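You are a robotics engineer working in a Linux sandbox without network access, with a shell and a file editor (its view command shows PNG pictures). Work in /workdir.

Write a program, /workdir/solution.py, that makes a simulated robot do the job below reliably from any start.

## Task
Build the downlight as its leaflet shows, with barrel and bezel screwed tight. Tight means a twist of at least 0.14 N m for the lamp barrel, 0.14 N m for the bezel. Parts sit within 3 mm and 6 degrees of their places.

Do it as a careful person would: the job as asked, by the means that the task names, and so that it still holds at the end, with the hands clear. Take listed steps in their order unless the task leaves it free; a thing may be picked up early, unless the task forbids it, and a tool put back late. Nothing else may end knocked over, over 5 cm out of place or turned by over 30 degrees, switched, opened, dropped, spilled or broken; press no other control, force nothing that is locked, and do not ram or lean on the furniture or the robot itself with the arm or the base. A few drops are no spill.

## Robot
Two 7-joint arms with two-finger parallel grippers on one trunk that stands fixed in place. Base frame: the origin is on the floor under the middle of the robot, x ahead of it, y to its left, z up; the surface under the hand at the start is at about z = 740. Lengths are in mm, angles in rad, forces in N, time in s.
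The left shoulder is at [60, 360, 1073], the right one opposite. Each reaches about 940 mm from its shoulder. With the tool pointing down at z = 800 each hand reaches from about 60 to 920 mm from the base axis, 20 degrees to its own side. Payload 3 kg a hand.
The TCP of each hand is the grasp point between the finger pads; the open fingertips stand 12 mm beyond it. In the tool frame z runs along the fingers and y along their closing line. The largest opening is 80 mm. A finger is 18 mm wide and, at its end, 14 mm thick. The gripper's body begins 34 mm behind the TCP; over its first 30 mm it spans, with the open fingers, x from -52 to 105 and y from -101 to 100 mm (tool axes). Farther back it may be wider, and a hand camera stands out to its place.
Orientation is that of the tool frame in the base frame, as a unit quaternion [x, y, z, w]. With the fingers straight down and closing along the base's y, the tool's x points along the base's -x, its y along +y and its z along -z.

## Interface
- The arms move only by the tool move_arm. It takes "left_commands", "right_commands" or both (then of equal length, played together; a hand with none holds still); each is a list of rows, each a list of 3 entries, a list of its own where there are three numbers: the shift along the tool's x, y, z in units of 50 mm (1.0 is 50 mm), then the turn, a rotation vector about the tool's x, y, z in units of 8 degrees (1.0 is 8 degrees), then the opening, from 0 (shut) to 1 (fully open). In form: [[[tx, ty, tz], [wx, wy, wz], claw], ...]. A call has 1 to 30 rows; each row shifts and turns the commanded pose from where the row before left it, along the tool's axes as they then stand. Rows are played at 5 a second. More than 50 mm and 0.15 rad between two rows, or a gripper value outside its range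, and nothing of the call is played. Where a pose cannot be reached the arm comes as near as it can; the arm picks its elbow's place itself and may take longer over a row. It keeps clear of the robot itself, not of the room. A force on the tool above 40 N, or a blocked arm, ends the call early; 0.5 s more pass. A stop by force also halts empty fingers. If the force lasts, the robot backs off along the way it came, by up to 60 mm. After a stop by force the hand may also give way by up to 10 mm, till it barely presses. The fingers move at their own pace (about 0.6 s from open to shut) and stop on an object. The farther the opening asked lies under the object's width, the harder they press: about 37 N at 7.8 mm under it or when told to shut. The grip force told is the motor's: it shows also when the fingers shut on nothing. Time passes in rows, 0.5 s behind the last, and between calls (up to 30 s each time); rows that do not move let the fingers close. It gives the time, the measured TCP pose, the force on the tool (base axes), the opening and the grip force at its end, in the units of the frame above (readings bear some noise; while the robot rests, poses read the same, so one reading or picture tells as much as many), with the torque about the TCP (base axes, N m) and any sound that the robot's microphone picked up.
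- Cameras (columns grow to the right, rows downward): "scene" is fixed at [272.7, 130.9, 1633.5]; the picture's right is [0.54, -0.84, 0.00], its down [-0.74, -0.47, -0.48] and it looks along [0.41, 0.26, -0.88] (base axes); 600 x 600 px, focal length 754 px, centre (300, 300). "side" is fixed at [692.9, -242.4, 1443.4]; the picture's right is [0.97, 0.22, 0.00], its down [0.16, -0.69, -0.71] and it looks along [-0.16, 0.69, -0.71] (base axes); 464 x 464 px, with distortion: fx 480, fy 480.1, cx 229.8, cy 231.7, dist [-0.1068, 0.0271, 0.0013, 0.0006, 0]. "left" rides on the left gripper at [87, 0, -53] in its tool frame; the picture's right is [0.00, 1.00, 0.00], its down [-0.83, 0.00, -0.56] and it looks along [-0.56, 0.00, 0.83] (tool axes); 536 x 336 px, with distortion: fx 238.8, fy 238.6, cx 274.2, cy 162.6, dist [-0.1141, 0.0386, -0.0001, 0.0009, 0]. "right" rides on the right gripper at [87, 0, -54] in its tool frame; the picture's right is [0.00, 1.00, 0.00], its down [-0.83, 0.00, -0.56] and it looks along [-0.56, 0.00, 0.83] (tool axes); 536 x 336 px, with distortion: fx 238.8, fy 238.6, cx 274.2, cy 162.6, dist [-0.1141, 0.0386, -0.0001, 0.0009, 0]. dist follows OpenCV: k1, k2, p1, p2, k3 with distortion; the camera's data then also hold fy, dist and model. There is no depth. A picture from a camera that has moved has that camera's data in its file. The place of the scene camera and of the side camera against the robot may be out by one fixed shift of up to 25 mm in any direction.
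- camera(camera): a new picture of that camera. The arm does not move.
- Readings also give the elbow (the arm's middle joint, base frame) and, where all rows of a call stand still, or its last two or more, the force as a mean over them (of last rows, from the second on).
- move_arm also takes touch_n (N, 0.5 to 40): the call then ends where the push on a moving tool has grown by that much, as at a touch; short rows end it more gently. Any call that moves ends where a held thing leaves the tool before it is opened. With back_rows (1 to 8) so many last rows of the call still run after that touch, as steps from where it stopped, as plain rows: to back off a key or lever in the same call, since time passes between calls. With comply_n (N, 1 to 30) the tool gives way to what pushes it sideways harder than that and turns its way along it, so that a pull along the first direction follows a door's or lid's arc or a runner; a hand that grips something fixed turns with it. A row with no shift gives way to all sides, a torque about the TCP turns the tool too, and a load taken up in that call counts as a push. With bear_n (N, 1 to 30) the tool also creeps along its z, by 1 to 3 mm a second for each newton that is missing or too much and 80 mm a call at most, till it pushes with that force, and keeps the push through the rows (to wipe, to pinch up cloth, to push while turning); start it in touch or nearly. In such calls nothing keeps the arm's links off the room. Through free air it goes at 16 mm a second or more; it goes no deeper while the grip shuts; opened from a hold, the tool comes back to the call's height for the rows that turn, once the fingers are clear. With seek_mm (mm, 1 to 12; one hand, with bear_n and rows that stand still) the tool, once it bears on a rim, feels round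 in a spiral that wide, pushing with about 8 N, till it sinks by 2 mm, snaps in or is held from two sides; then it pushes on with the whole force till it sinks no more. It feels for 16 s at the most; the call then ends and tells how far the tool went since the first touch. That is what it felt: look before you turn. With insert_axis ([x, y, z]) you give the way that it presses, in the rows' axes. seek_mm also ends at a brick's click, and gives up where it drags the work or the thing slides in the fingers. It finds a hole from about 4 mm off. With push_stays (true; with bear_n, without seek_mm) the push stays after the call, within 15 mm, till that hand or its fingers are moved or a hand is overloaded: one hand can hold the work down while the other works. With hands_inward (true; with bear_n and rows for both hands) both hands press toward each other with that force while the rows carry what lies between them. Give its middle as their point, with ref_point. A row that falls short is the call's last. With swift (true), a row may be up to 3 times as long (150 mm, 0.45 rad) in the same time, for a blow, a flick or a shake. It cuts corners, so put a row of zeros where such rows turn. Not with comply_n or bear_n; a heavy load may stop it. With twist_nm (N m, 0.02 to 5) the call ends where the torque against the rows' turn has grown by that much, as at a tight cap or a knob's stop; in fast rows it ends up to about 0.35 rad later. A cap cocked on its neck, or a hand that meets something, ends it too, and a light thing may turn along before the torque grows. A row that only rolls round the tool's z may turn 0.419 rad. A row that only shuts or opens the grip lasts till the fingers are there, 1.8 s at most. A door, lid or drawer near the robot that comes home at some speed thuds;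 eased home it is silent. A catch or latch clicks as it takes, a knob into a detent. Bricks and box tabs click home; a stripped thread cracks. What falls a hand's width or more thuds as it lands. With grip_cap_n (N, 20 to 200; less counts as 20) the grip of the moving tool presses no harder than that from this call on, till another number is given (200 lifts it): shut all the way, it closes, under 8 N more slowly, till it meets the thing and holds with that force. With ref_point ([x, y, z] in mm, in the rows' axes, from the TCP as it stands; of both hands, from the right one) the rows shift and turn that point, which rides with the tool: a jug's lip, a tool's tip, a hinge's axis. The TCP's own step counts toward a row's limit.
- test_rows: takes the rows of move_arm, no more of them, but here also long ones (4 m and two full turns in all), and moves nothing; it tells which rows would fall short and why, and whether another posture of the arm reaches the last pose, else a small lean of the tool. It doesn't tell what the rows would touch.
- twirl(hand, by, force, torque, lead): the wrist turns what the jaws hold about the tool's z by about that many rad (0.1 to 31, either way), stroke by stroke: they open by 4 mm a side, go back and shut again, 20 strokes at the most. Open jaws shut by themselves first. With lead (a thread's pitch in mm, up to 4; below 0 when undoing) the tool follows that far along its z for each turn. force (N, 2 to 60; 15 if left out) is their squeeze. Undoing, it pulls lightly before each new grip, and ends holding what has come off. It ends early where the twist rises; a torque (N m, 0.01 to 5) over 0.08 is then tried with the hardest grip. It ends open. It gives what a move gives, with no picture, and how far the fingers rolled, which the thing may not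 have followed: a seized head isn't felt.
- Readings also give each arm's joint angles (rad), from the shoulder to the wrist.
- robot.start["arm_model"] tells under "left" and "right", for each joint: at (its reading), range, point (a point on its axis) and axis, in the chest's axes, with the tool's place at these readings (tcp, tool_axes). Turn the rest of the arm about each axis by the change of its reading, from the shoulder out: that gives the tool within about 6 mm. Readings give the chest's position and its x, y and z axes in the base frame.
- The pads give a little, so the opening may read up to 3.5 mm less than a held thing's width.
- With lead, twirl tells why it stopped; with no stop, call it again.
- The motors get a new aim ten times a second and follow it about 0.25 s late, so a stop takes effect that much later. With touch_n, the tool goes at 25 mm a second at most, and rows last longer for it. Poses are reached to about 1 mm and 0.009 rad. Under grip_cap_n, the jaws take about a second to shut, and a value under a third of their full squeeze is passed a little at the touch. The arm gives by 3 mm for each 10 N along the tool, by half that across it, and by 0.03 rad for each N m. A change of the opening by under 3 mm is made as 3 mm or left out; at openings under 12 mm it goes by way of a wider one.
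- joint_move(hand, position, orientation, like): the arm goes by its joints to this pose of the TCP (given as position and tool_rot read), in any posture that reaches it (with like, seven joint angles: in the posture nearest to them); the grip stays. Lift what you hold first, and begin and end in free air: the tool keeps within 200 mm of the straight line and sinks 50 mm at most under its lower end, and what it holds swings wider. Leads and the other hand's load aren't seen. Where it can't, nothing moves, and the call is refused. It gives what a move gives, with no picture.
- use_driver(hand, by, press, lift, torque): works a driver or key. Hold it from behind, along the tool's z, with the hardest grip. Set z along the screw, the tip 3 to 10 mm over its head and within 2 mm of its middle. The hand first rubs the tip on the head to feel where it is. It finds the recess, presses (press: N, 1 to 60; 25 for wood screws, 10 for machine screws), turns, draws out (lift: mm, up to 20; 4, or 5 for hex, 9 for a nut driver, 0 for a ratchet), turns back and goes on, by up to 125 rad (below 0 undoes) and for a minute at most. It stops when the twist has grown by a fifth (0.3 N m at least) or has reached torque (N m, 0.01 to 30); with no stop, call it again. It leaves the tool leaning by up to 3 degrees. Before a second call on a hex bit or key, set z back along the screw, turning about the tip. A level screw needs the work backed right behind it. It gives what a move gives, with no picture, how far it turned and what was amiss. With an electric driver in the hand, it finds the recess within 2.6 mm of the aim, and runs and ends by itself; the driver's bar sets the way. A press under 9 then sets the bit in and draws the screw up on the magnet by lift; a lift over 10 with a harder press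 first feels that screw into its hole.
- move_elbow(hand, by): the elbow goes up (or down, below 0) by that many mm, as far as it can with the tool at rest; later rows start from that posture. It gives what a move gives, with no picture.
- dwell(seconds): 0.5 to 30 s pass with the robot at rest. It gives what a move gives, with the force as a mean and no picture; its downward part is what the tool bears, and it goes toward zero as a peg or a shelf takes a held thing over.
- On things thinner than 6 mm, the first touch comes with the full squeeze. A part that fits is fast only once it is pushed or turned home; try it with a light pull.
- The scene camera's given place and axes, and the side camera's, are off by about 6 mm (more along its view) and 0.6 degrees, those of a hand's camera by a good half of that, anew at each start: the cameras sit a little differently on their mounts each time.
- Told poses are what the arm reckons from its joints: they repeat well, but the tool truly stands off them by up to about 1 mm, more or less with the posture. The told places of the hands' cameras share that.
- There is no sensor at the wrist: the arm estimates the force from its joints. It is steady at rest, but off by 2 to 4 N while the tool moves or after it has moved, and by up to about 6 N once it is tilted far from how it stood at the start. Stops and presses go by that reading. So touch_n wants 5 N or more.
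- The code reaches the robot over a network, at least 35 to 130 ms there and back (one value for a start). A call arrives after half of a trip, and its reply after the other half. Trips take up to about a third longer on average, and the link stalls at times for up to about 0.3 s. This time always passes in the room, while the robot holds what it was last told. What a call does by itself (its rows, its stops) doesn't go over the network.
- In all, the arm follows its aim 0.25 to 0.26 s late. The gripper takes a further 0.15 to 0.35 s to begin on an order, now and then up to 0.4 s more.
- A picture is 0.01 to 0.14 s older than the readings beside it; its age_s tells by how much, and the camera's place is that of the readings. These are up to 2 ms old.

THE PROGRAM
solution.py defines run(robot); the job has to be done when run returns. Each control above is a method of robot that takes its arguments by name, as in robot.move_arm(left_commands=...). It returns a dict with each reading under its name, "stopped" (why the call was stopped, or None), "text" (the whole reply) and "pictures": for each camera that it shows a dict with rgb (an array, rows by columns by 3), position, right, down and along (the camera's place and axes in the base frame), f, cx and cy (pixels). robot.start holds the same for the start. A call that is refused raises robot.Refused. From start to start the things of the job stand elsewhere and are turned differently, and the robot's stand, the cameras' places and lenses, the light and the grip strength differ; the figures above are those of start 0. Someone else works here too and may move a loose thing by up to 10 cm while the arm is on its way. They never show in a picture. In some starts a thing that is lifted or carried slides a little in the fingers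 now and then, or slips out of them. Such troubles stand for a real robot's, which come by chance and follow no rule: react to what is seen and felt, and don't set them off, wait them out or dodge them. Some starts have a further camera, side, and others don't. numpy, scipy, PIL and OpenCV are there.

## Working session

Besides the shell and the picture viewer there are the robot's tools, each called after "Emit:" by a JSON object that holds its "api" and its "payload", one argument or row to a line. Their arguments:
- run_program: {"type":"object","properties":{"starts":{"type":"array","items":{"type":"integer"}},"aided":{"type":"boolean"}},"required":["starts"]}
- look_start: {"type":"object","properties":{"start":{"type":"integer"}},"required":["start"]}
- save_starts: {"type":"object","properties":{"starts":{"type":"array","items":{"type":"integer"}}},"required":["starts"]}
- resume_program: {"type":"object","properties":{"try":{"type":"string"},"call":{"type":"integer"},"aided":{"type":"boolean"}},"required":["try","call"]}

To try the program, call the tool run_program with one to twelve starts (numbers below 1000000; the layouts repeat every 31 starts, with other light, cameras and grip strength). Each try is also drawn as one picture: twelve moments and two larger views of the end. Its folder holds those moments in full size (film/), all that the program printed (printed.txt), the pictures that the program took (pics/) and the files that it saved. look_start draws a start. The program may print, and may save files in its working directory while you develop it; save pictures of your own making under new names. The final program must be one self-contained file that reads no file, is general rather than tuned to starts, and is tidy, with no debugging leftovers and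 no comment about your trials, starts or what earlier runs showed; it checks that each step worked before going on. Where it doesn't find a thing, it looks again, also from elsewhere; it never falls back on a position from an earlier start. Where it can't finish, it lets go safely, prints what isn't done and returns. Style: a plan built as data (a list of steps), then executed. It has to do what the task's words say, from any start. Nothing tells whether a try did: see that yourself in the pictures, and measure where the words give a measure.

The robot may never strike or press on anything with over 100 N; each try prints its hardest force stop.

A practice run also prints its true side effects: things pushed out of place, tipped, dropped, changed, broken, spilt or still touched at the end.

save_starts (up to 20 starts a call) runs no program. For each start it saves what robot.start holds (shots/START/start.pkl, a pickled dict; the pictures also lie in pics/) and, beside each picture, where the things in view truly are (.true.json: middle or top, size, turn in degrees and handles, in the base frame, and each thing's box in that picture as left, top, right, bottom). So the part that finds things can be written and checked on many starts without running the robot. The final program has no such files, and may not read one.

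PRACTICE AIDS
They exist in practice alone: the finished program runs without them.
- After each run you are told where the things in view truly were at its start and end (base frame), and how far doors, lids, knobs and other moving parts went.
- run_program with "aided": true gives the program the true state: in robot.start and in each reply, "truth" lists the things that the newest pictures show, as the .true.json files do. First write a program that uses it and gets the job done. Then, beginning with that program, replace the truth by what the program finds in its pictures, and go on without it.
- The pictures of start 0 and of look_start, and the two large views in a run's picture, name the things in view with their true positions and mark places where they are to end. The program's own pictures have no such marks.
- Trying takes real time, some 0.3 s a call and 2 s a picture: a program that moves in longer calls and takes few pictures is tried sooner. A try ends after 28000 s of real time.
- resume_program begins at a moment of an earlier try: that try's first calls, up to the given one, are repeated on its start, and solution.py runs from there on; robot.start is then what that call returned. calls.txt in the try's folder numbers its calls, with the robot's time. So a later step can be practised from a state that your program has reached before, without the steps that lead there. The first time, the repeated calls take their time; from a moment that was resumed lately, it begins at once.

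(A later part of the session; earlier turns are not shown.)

View /workdir/pics/m.png

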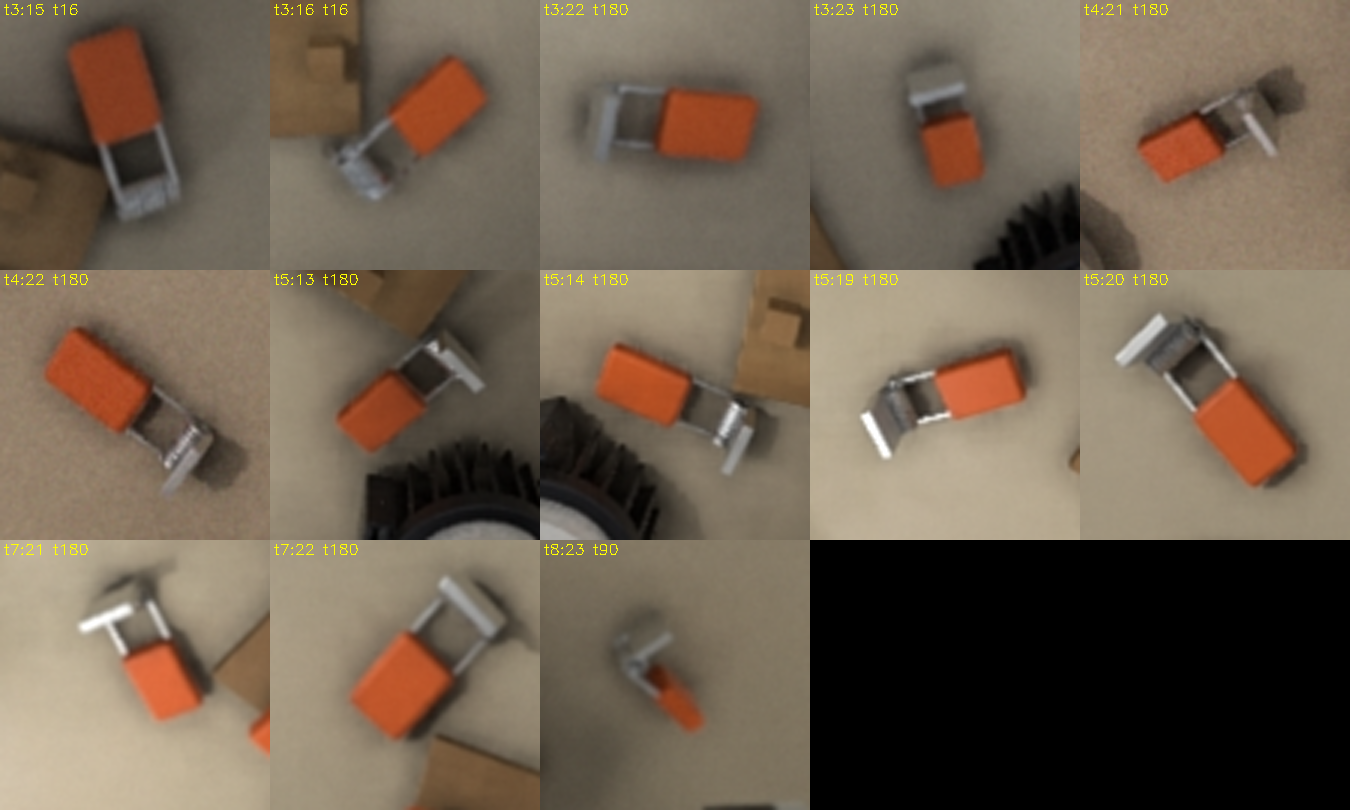

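```bash
cd /workdir && ls && wc -l src/*.py && cat build.sh && cat dbg.py && cat src/a_head.py src/b_arm.py
```

```text
__pycache__
build.sh
cal.pkl
cal2.npy
data.py
dbg.py
dbg_collect.py
ed.py
exp_drop.py
lay.py
lg.sh
lib0.py
mont.py
obs.pkl
pics
replay.py
runs
shots
sm.sh
sm2.sh
solution.py
src
src_v1
start0
t1.py
t10.py
t11.py
t12.py
t13.py
t14.py
t15.py
t16.py
t17.py
t18.py
t19.py
t2.py
t20.py
t21.py
t22.py
t23.py
t24.py
t25.py
t26.py
t27.py
t28.py
t29.py
t3.py
t30.py
t31.py
t32.py
t33.py
t34.py
t35.py
t4.py
t5.py
t6.py
t7.py
t8.py
t9.py
vis0.py
vlib.py
  120 src/a_head.py
   83 src/b_arm.py
   87 src/c_hand.py
  124 src/d_room.py
   49 src/e_view.py
  169 src/f_find.py
   83 src/g_eye.py
  497 src/h_job.py
 1212 total
#!/bin/bash
cd /workdir; cat src/[a-z]_*.py "$@" > solution.py; python3 -m py_compile solution.py; wc -l solution.py


import pickle, time, builtins, traceback
_f=open("out.txt","w"); _log=[]; _calls=[]; _n=[0]
np.set_printoptions(suppress=True,precision=2,linewidth=220,legacy='1.25')
def print(*a):
    builtins.print(*a,file=_f,flush=True)
    if str(a[0]).startswith('Stopped'): builtins.print(*a)
class _Spy:
    def __init__(s,r): s._r=r; s.start=r.start; s.Refused=r.Refused; s.last={}
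    def __getattr__(s,name):
        def call(**k):
            r=getattr(s._r,name)(**k); _n[0]+=1
            if r.get('stopped'): print('      STOP',name,r['stopped'],r['text'][:160].replace('\n',' '))
            if 'left_position' in r: s.last=r
            _calls.append((name,k,{a:b for a,b in r.items() if a not in('pictures','truth','text')}))
            if name=='camera':
                p=dict(r['pictures'][k['camera']]); p['rgb']=cv2.imencode('.png',p['rgb'])[1]
                _log.append(dict(call=_n[0],pic=p,truth=r.get('truth'),pos=s.last.get('left_position'),rot=s.last.get('left_tool_rot'),opening=s.last.get('left_gripper_width')))
                print('     pic',len(_log)-1,'call',_n[0],*[(t['name'].split()[-1],*map(int,t['centre']),int(t['yaw']),t['tilt']) for t in r.get('truth') or [] if t['name']=='heat sink' or (t['centre'][2]>(757 if 'clip' in t['name'] else 764.5) and t['name'].split()[-1] in('clip','module','barrel','reflector','lens','bezel'))])
            return r
        return call
_run=run
def run(robot):
    try: _run(_Spy(robot))
    except Exception: print('Stopped CRASH',traceback.format_exc())
    pickle.dump(_log,open('log.pkl','wb')); pickle.dump(({a:b for a,b in robot.start.items() if a!='pictures'},_calls),open('calls.pkl','wb'))
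"""Builds the downlight with the left arm, guided by the camera on its hand."""
from dataclasses import dataclass, replace
from itertools import combinations, product

import cv2
import numpy as np
from scipy import ndimage
from scipy.optimize import least_squares
from scipy.spatial.transform import Rotation
from scipy.stats import siegelslopes

TABLE = 740.0
UP = np.array([0.0, 0.0, 1.0])
CAMERA = np.array([87.0, 0.0, -53.0])
CAMERA_AXES = np.array([[0.0, -0.83, -0.56], [1.0, 0.0, 0.0], [0.0, -0.56, 0.83]])
TIP = 13.0
LEAFLET_LEAN = np.radians(36)
SWIVELS = (-1.3, -0.9, -0.5, -0.1, 0.3)
SWIVEL_PER_TURN = 0.0036
SHOULDER = np.array([60.0, 360.0])
YAWS = np.arange(-180, 181, 15)
HOP = np.array([150, 150, 150, 60, 30, 0.6])
# A finger's outline with a margin: z in the tool frame, inner and outer y from its pad.
FINGER_OUTLINE = np.array([(17, -3, 18), (-8, -3, 22), (-25, -3, 34), (-45, -12, 40)])


class Failed(Exception):
    """A step cannot be finished."""


class Lost(Exception):
    """Something is not where it was thought to be: the table has to be looked over again."""


def heading(yaw):
    """The level unit vector that points to yaw (degrees)."""
    return np.array([np.cos(np.radians(yaw)), np.sin(np.radians(yaw)), 0.0])


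def attitude(yaw, pitch=0.0):
    """Tool axes for fingers down and the camera facing yaw; pitch swings the fingers that way."""
    return Rotation.from_euler("ZY", [yaw, -pitch], degrees=True).as_matrix() @ np.diag([-1.0, 1.0, -1.0])


SPOKES = np.array([heading(angle) for angle in range(0, 360, 6)])


def bearing(vector):
    return np.degrees(np.arctan2(vector[1], vector[0]))


def apart(one, other):
    """The distance between points as seen from above."""
    return np.linalg.norm(np.asarray(one)[..., :2] - np.asarray(other)[..., :2], axis=-1)


def at_height(point, height):
    return np.array([point[0], point[1], TABLE + height])


def wrap(angle, period=360.0):
    return (angle + period / 2) % period - period / 2


def turned(points, yaw):
    cos, sin, _ = heading(yaw)
    return points @ np.array([[cos, sin, 0], [-sin, cos, 0], [0, 0, 1]])


def drum(radius, *heights):
    return np.concatenate([radius * SPOKES + height * UP for height in heights])


def block(xs, ys, zs):
    return np.array([(x, y, z) for x in xs for y in ys for z in zs], float)


# ---------------------------------------------------------------- the parts


@dataclass(frozen=True, eq=False)
class Edge:
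    """The outline of convex solids, given from the centre of a part's top."""
    solids: tuple
    contrast: int = 0             # 1 where it is lighter outside, -1 where darker, 0 for either
    cover: np.ndarray = None      # a solid that hides some of it
    slack: tuple = (9, 9, 9, 4)   # how freely a fit may shift it (mm), turn it (degrees) and widen it (pixels)


@dataclass(frozen=True, eq=False)
class Part:
    """A part as it stands on the table. Heights count from its foot."""
    name: str
    radius: float
    top: float
    edge: Edge = None
    rims: tuple = ()    # radii of the edges on its top
    rings: tuple = ()   # bands of its top: radii, and the ranges of lightness and of warmth against the table


ANY = (-9, 9)
SINK = Part("heat sink", 33, 40, Edge((drum(20, 0, -7.5),), -1), (20,),
            (((0, 16), (0.05, 0.9), (-0.32, -0.08)), ((22, 26), (-9, -0.33), ANY)))
LED = Part("LED module", 17, 7.5, Edge((drum(17, 0),)), (17, 6.5),
           (((0, 4), ANY, (0.25, 9)), ((10, 15), (0, 0.6), (-0.25, 0))))
BARREL = Part("barrel", 24, 34, Edge((drum(20.2, 0),), 1), (20.5, 22.5),
              (((0, 16), (-9, -0.55), ANY), ((21, 23), (-0.2, 0.3), (-0.2, -0.07)), ((25, 28), (-0.5, 0), (-0.08, 0.3))))
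REFLECTOR = Part("reflector", 20, 20, Edge((drum(20, 0, -20),), 1), (20,),
                 (((4, 14), (-0.65, -0.1), (-0.25, 0.3)), ((18, 22), (-0.9, -0.38), ANY)))
LENS = Part("lens", 20, 12, Edge((drum(19.7, 0),)), (20,),
            (((0, 16), (0.05, 0.5), (-0.4, -0.26)), ((22, 26), (-0.35, 0.1), (-0.1, 0.3))))
BEZEL = Part("bezel", 30, 21, Edge((drum(17, -1.7),), 1), (17, 30),
             (((0, 13), (-9, -0.5), ANY), ((20, 27), (0, 0.8), (-0.3, -0.1))))
CLIPS = (Part("first clip", 13, 20), Part("second clip", 13, 20))
ROUND = (LED, LENS, SINK, BEZEL, BARREL, REFLECTOR)
PADDLE_REACH, PADDLE_HEIGHT = 55.4, 29.0
POCKETS = Edge(tuple(block((20 * side, 32 * side), (-9, 9), (-16, -40)) for side in (-1, 1)), 1,
               np.r_[drum(25, -8, -40), drum(20, 0)], (0.03, 0.03, 30, 1))


# ---------------------------------------------------------------- the arm's shape and reach

# Spheres round the links of the upright left arm: joint, x, y, z from the shoulder, radius.
LINKS = np.array([
    (1, 0, -70, 0, 65), (1, 0, 0, 130, 62), (2, 0, 0, 200, 58), (2, 40, -30, 280, 62), (2, 82, -58, 316, 64),
    (3, 82, 58, 316, 64), (3, 40, 30, 360, 62), (3, 0, 0, 410, 58), (4, 0, 0, 470, 58), (4, 0, -30, 520, 52),
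    (4, 0, -70, 580, 35), (4, 0, -80, 640, 40), (4, 0, -72, 700, 62), (4, 0, -20, 700, 55), (5, 0, 12, 700, 54),
    (5, -88, 0, 700, 52), (5, -88, 0, 655, 50), (6, -88, 0, 770, 46)], float)
# Spheres round the gripper's body and camera: x, y, z in the tool frame, radius.
BODY = np.array(
    [(x, y, -43, 9) for x in (-12, 12) for y in np.linspace(-93, 93, 9)]
    + [(x, y, -100, 10) for x in (-20, 20) for y in (-92, 92)]
    + [(-42, y, z, 10) for y in (-8, 8) for z in (-53, -72)]
    + [(x, y, z, 8) for x in (85, 105) for y in (-8, 8) for z in (-54, -76)] + [(55, 0, -66, 18)], float)
# Spheres round one finger, with y counted from its pad.
FINGER = np.array([(x, y, z, 4) for x in (-5, 5) for y, z in ((4, 9), (10, 9), (12, -2), (18, -14), (23, -26))], float)


class Kinematics:
    """The left arm's model. Its methods take many postures at once."""

    def __init__(self, start):
        model = start["arm_model"]["left"]
        chest, axes = np.array(start["chest position"]), np.array(start["chest axes"])
        self.at, self.range = np.array(model["at"]), np.array(model["range"])
        self.point = chest + np.array(model["point"]) @ axes
        self.axis = np.array(model["axis"]) @ axes
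        self.axis /= np.linalg.norm(self.axis, axis=1, keepdims=True)
        self.tcp, self.tool = chest + np.array(model["tcp"]) @ axes, (np.array(model["tool_axes"]) @ axes).T
        self.shoulder = self.point[0]
        self.link = LINKS[:, 0].astype(int)
        turn, shift = self.frames(np.zeros((1, 7)))
        self.centres = np.einsum("kji,kj->ki", turn[0, self.link], self.shoulder + LINKS[:, 1:4] - shift[0, self.link])

    def frames(self, q):
        turn, shift = np.tile(np.eye(3), (len(q), 1, 1)), np.zeros((len(q), 3))
        turns, shifts = [], []
        for i in range(7):
            step = Rotation.from_rotvec(np.outer(q[:, i] - self.at[i], self.axis[i])).as_matrix()
            shift = shift + np.einsum("nij,nj->ni", turn, self.point[i] - step @ self.point[i])
            turn = turn @ step
            turns.append(turn)
            shifts.append(shift)
        return np.stack(turns, 1), np.stack(shifts, 1)

    def solve(self, position, yaw, pitch, swivel):
        """Joint angles for these poses with the third joint at swivel, and which of them are reached.

        Yaws a full turn apart count as different postures of the wrist."""
        position = np.atleast_2d(position)
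        yaw, pitch, swivel, _ = np.broadcast_arrays(yaw, pitch, swivel, position[:, 0])
        want = Rotation.from_euler("ZY", np.c_[yaw, -pitch], degrees=True).as_matrix() @ attitude(0)
        away = position - self.shoulder
        azimuth = np.arctan2(away[:, 1], away[:, 0])
        q = np.tile([0.0, 0.5, 0.0, 2.0, 0.0, 0.7, 0.0], (len(yaw), 1))
        q[:, 0], q[:, 2], q[:, 4] = -azimuth - 0.9 * swivel, swivel, -0.6 * swivel
        q[:, 6] = np.radians(yaw) - azimuth + 0.6 * swivel
        free = [0, 1, 3, 4, 5, 6]
        for _ in range(25):
            turn, shift = self.frames(q)
            tcp = turn[:, 6] @ self.tcp + shift[:, 6]
            twist = Rotation.from_matrix(want @ (turn[:, 6] @ self.tool).transpose(0, 2, 1)).as_rotvec()
            error = np.c_[(position - tcp) / 300, twist]
            if np.abs(error).max() < 1e-4:
                break
            axis = np.einsum("nkij,kj->nki", turn, self.axis)
            lever = tcp[:, None] - np.einsum("nkij,kj->nki", turn, self.point) - shift
            rate = np.concatenate([np.cross(axis, lever) / 300, axis], 2)[:, free]
            step = np.linalg.solve(rate @ rate.transpose(0, 2, 1) + 1e-4 * np.eye(6), rate @ error[..., None])[..., 0]
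            q[:, free] += step * np.minimum(1, 0.4 / np.abs(step).max(1, keepdims=True).clip(1e-9))
            q = np.clip(q, self.range[:, 0] + 0.08, self.range[:, 1] - 0.08)
        return q, np.abs(error).max(1) < 1e-3

    def spheres(self, q, opening):
        """Centres and radii of the spheres round the links, the gripper's body and the fingers."""
        turn, shift = self.frames(q)
        links = np.einsum("nkij,kj->nki", turn[:, self.link], self.centres) + shift[:, self.link]
        finger = FINGER + [0, opening / 2, 0, 0]
        hand = np.r_[BODY, finger, finger * [1, -1, 1, 1]]
        placed = np.einsum("nij,kj->nki", turn[:, 6], self.tcp + hand[:, :3] @ self.tool.T) + shift[:, 6, None]
        return np.concatenate([links, placed], 1), np.r_[LINKS[:, 4], hand[:, 3]]
```

```bash
cd /workdir && cat src/c_hand.py src/d_room.py
```

```text
@dataclass
class Hold:
    """How a part sits in the hand."""
    part: Part
    width: float
    twist: float          # its yaw less that of the hand
    pitch: float          # the hand's pitch at which it is level
    offset: np.ndarray    # its foot from the TCP: forward, sideways, up
    corners: np.ndarray   # round it, in the tool frame
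    view: "View"          # taken as it was gripped
    face: np.ndarray      # a grid over its top at that time


class Hand:
    """The left hand. Rows are relative, so it keeps track of the pose that it was last told."""

    def __init__(self, robot):
        self.robot = robot
        self.opening, self.yaw = 80.0, 0.0
        self.hold = None
        self.read(robot.start)
        self.resync()

    def read(self, reply):
        self.position = np.array(reply["left_position"], float)
        self.tool = Rotation.from_quat(reply["left_tool_rot"]).as_matrix()
        self.joints = np.array(reply["left_joint angles"], float)
        self.force = np.array(reply["left_contact_force"], float)
        self.torque = reply["left_ft_torque"][2]
        self.width = reply["left_gripper_width"]

    def went_through(self, reply):
        """Takes in the reply to a move and tells whether it ran to its end."""
        self.read(reply)
        if reply["stopped"]:
            self.resync()
        if self.hold and (self.width < self.hold.width - 4 or "left the tool" in str(reply["stopped"])):
            name, self.hold = self.hold.part.name, None
            raise Lost(f"the {name} slips out of the fingers")
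        return not reply["stopped"]

    def resync(self):
        self.aim, self.axes = self.position.copy(), self.tool.copy()
        self.yaw += wrap(np.degrees(np.arctan2(-self.tool[0, 1], self.tool[1, 1])) - self.yaw)
        self.pitch = np.degrees(np.arctan2(self.tool[:, 2] @ heading(self.yaw), -self.tool[2, 2]))

    def rows(self, position, yaw, step):
        turn = Rotation.from_matrix(self.axes.T @ attitude(yaw, self.pitch)).as_rotvec()
        count = int(max(np.linalg.norm(position - self.aim) / step, np.linalg.norm(turn) / 0.145)) + 1
        rows = []
        for left in range(count, 0, -1):
            shift = np.round(self.axes.T @ (position - self.aim) / left, 1)
            self.aim = self.aim + self.axes @ shift
            self.axes = self.axes @ Rotation.from_rotvec(turn / count).as_matrix()
            rows.append([(shift / 50).tolist(), (np.degrees(turn) / count / 8).tolist(), self.opening / 80])
        self.yaw = yaw
        return rows

    def glide(self, *positions, yaw=None, step=25.0, **options):
        """Goes in straight lines through the positions. Returns False if it was stopped."""
        rows = [row for position in positions for row in self.rows(position, self.yaw if yaw is None else yaw, step)]
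        for first in range(0, len(rows), 30):
            if not self.went_through(self.robot.move_arm(left_commands=rows[first:first + 30], **options)):
                return False
        return True

    def jaws(self, opening):
        self.opening = float(np.clip(opening, 0, 80))
        self.went_through(self.robot.move_arm(left_commands=[[[0, 0, 0], [0, 0, 0], self.opening / 80]]))

    def hop(self, pose, joints):
        """Goes by the joints to a pose: x, y, z, yaw, pitch."""
        reply = self.robot.joint_move(hand="left", position=pose[:3].tolist(), like=joints.tolist(),
                                      orientation=Rotation.from_matrix(attitude(*pose[3:5])).as_quat().tolist())
        if not self.went_through(reply):
            raise Failed(f"the arm was stopped on its way ({reply['stopped']})")
        self.resync()
        self.yaw, self.pitch = pose[3:5]

    def park_other(self):
        """Takes the right hand out of the way."""
        start = self.robot.start
        way = np.array([450.0, -330.0, 1100.0]) - start["right_position"]
        shift = Rotation.from_quat(start["right_tool_rot"]).inv().apply(way) / 12 / 50
        self.robot.move_arm(right_commands=[[shift.tolist(), [0, 0, 0], 1.0]] * 12)


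def carve(views, points, table):
    """Which points of a grid some view shows the bare table through, and which are seen but hide it in all views."""
    bare, shown = np.zeros((2, *points.shape[:2]), bool)
    for view in views:
        tones, seen = view.at(points)
        light, warm, green = cv2.GaussianBlur(tones - table, (0, 0), 0.8).astype(np.float32).transpose(2, 0, 1)
        bare |= seen & (np.hypot(warm, 1.5 * green) < 0.06) & (light > -1)
        shown |= seen
    bare = ndimage.binary_closing(ndimage.binary_opening(bare), np.ones((5, 5)))
    return bare, shown & ~bare


class Room:
    """What the arm must keep clear of. Things are posts: x, y, radius, height."""

    def __init__(self, wall):
        self.wall, self.front, self.back = wall, 0.0, 830.0
        self.planes = np.array([[0.0, -1.0, 0.0, wall]])
        self.posts = {}

    def chart(self, views, table):
        """Reads the wall, the leaflet, the table's front edge and the clutter off where the table is bare."""
        points = grid((600, 300), 520, 4, 0)
        labels, _ = ndimage.label(carve(views, points, table)[0])
        bare = labels == np.bincount(labels[labels > 0]).argmax()
        x, y = points[..., 0], points[..., 1]
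        self.wall = np.percentile(np.where(bare, y, 0).max(1)[np.abs(x[:, 0] - 580) < 120], 70)
        lanes = np.abs(y[0] - self.wall + 285) < 155
        self.front = np.median(np.where(bare, x, np.inf).min(0)[lanes])
        slant, offset = siegelslopes(np.where(bare, x, 0).max(0)[lanes], y[0, lanes])
        self.back = offset + slant * (self.wall - 285)
        leaflet = np.r_[np.array([-1, slant]) / np.hypot(1, slant) * np.cos(LEAFLET_LEAN), np.sin(LEAFLET_LEAN)]
        self.planes = np.array([[0, -1, 0, self.wall], [*leaflet, -leaflet @ [offset, 0, TABLE]]])
        self.posts.pop("clutter", None)
        region = self.on_table(points) & (y > self.wall - 680) & (x > self.front + 40)
        for posts in self.posts.values():
            region &= (apart(points[:, :, None], posts) > posts[:, 2] + 8).all(-1)
        low, high = (ndimage.binary_opening(region & carve(views, points + height * UP, table)[1], np.ones((8, 8)))
                     for height in (0, 70))
        clutter = ndimage.binary_propagation(low, mask=low | high)
        self.posts["clutter"] = np.array([(*point[:2], 11, 100) for point in points[::3, ::3][clutter[::3, ::3]]]).reshape(-1, 4)

    def on_table(self, points):
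        feet = points * [1, 1, 0] + TABLE * UP
        return ((feet @ self.planes[:, :3].T + self.planes[:, 3]).min(-1) > 10) & (points[..., 0] > self.front)

    def elbow_room(self, points, reach, spared):
        """How far the points are from being too near anything for a thing of this radius to be worked on there."""
        wall, leaflet = ((points * [1, 1, 0] + TABLE * UP) @ self.planes[:, :3].T + self.planes[:, 3]).T
        distance = apart(points, SHOULDER)
        spare = np.min([wall - 145, leaflet - 85, points[:, 0] - self.front - 60, distance - 340, 720 - distance], 0)
        for name, posts in self.posts.items():
            if name not in spared and len(posts):
                wanted = posts[:, 2] + (85 if name == "clutter" else reach)
                spare = np.minimum(spare, (apart(points[:, None], posts) - wanted).min(1))
        return spare

    def clearance(self, centres, radii, spared=()):
        """The least gap between each set of spheres and the room, leaving out the spared things."""
        gap = (centres @ self.planes[:, :3].T + self.planes[:, 3]).min(-1) - radii
        low = centres[..., 2] - radii < TABLE + 150
        for name, posts in self.posts.items():
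            if name not in spared and len(posts):
                side = apart(centres[low][:, None], posts) - posts[:, 2]
                above = centres[low][:, 2:] - TABLE - posts[:, 3]
                distance = np.hypot(side.clip(0), above.clip(0)) + np.maximum(side, above).clip(None, 0)
                gap[low] = np.minimum(gap[low], distance.min(-1) - np.broadcast_to(radii, low.shape)[low])
        return gap.min(-1)


class Pilot:
    """Chooses postures and ways that keep the whole arm clear. A pose is x, y, z, yaw, pitch, swivel."""

    def __init__(self, hand):
        self.hand, self.arm = hand, Kinematics(hand.robot.start)
        centres, radii = self.arm.spheres(hand.joints[None], 80)
        self.room = Room(max(530, (centres[0, :, 1] + radii).max() + 5))

    def check(self, poses, opening, spared=()):
        joints, reached = self.arm.solve(poses[:, :3], *poses[:, 3:].T)
        return joints, np.where(reached, self.room.clearance(*self.arm.spheres(joints, opening), spared), -100)

    def postures(self, stations, yaws, pitches, opening, spared=(), near=0, sweep=(0,)):
        """Each yaw, pitch and swivel that is clear at all of stations(yaw, pitch), the best first.

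        sweep lists the clockwise turns that the hand is to make from there."""
        options = np.array(list(product(yaws, pitches, SWIVELS)), float).reshape(-1, 3)
        if not len(options):
            return options
        poses = np.array([[*station, yaw - turn, pitch, swivel + turn * SWIVEL_PER_TURN]
                          for yaw, pitch, swivel in options for station in stations(yaw, pitch) for turn in sweep])
        gap = self.check(poses, opening, spared)[1].reshape(len(options), -1).min(1)
        order = np.argsort(np.abs(options - [near, 0, -0.5]) @ [0.02, 0.4, 4] - gap.clip(None, 25))
        return options[order][gap[order] > 2]

    def best(self, *wishes, **more):
        postures = self.postures(*wishes, **more)
        if not len(postures):
            raise Failed("there is no room for the hand")
        return postures[0]

    def travel(self, position, posture, spared=()):
        """Goes to a pose in short hops: straight if that is clear, else by way of the middle of the table."""
        hand, room = self.hand, self.room
        here, goal = np.r_[hand.position, hand.yaw, hand.pitch, hand.joints[2]], np.r_[position, posture]
        enough = min(15, self.check(np.array([here, goal]), hand.opening, spared)[1].min() - 1)
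        middle = [room.back - 220, room.wall - 260, TABLE + 210]
        best = -np.inf
        for swivel in (None, -0.5, 0.0, 0.4, -0.9):
            via = [] if swivel is None else [np.r_[middle, end[3], 0, swivel] for end in (here, goal)]
            legs = zip([here, *via], [*via, goal])
            poses = np.concatenate([np.linspace(a, b, 3 * int((np.abs(b - a) / HOP).max()) + 4)[1:] for a, b in legs])
            joints, gaps = self.check(poses, hand.opening, spared)
            if gaps.min() > best:
                best, way = gaps.min(), zip(poses[2::3], joints[2::3])
            if best > max(enough, 2):
                break
        if best < 15: print("   travel gap", round(best, 1), swivel, goal)  #DBG
        if best < 0:
            raise Failed("no clear way for the arm")
        for pose, joints in way:
            hand.hop(pose, joints)
```

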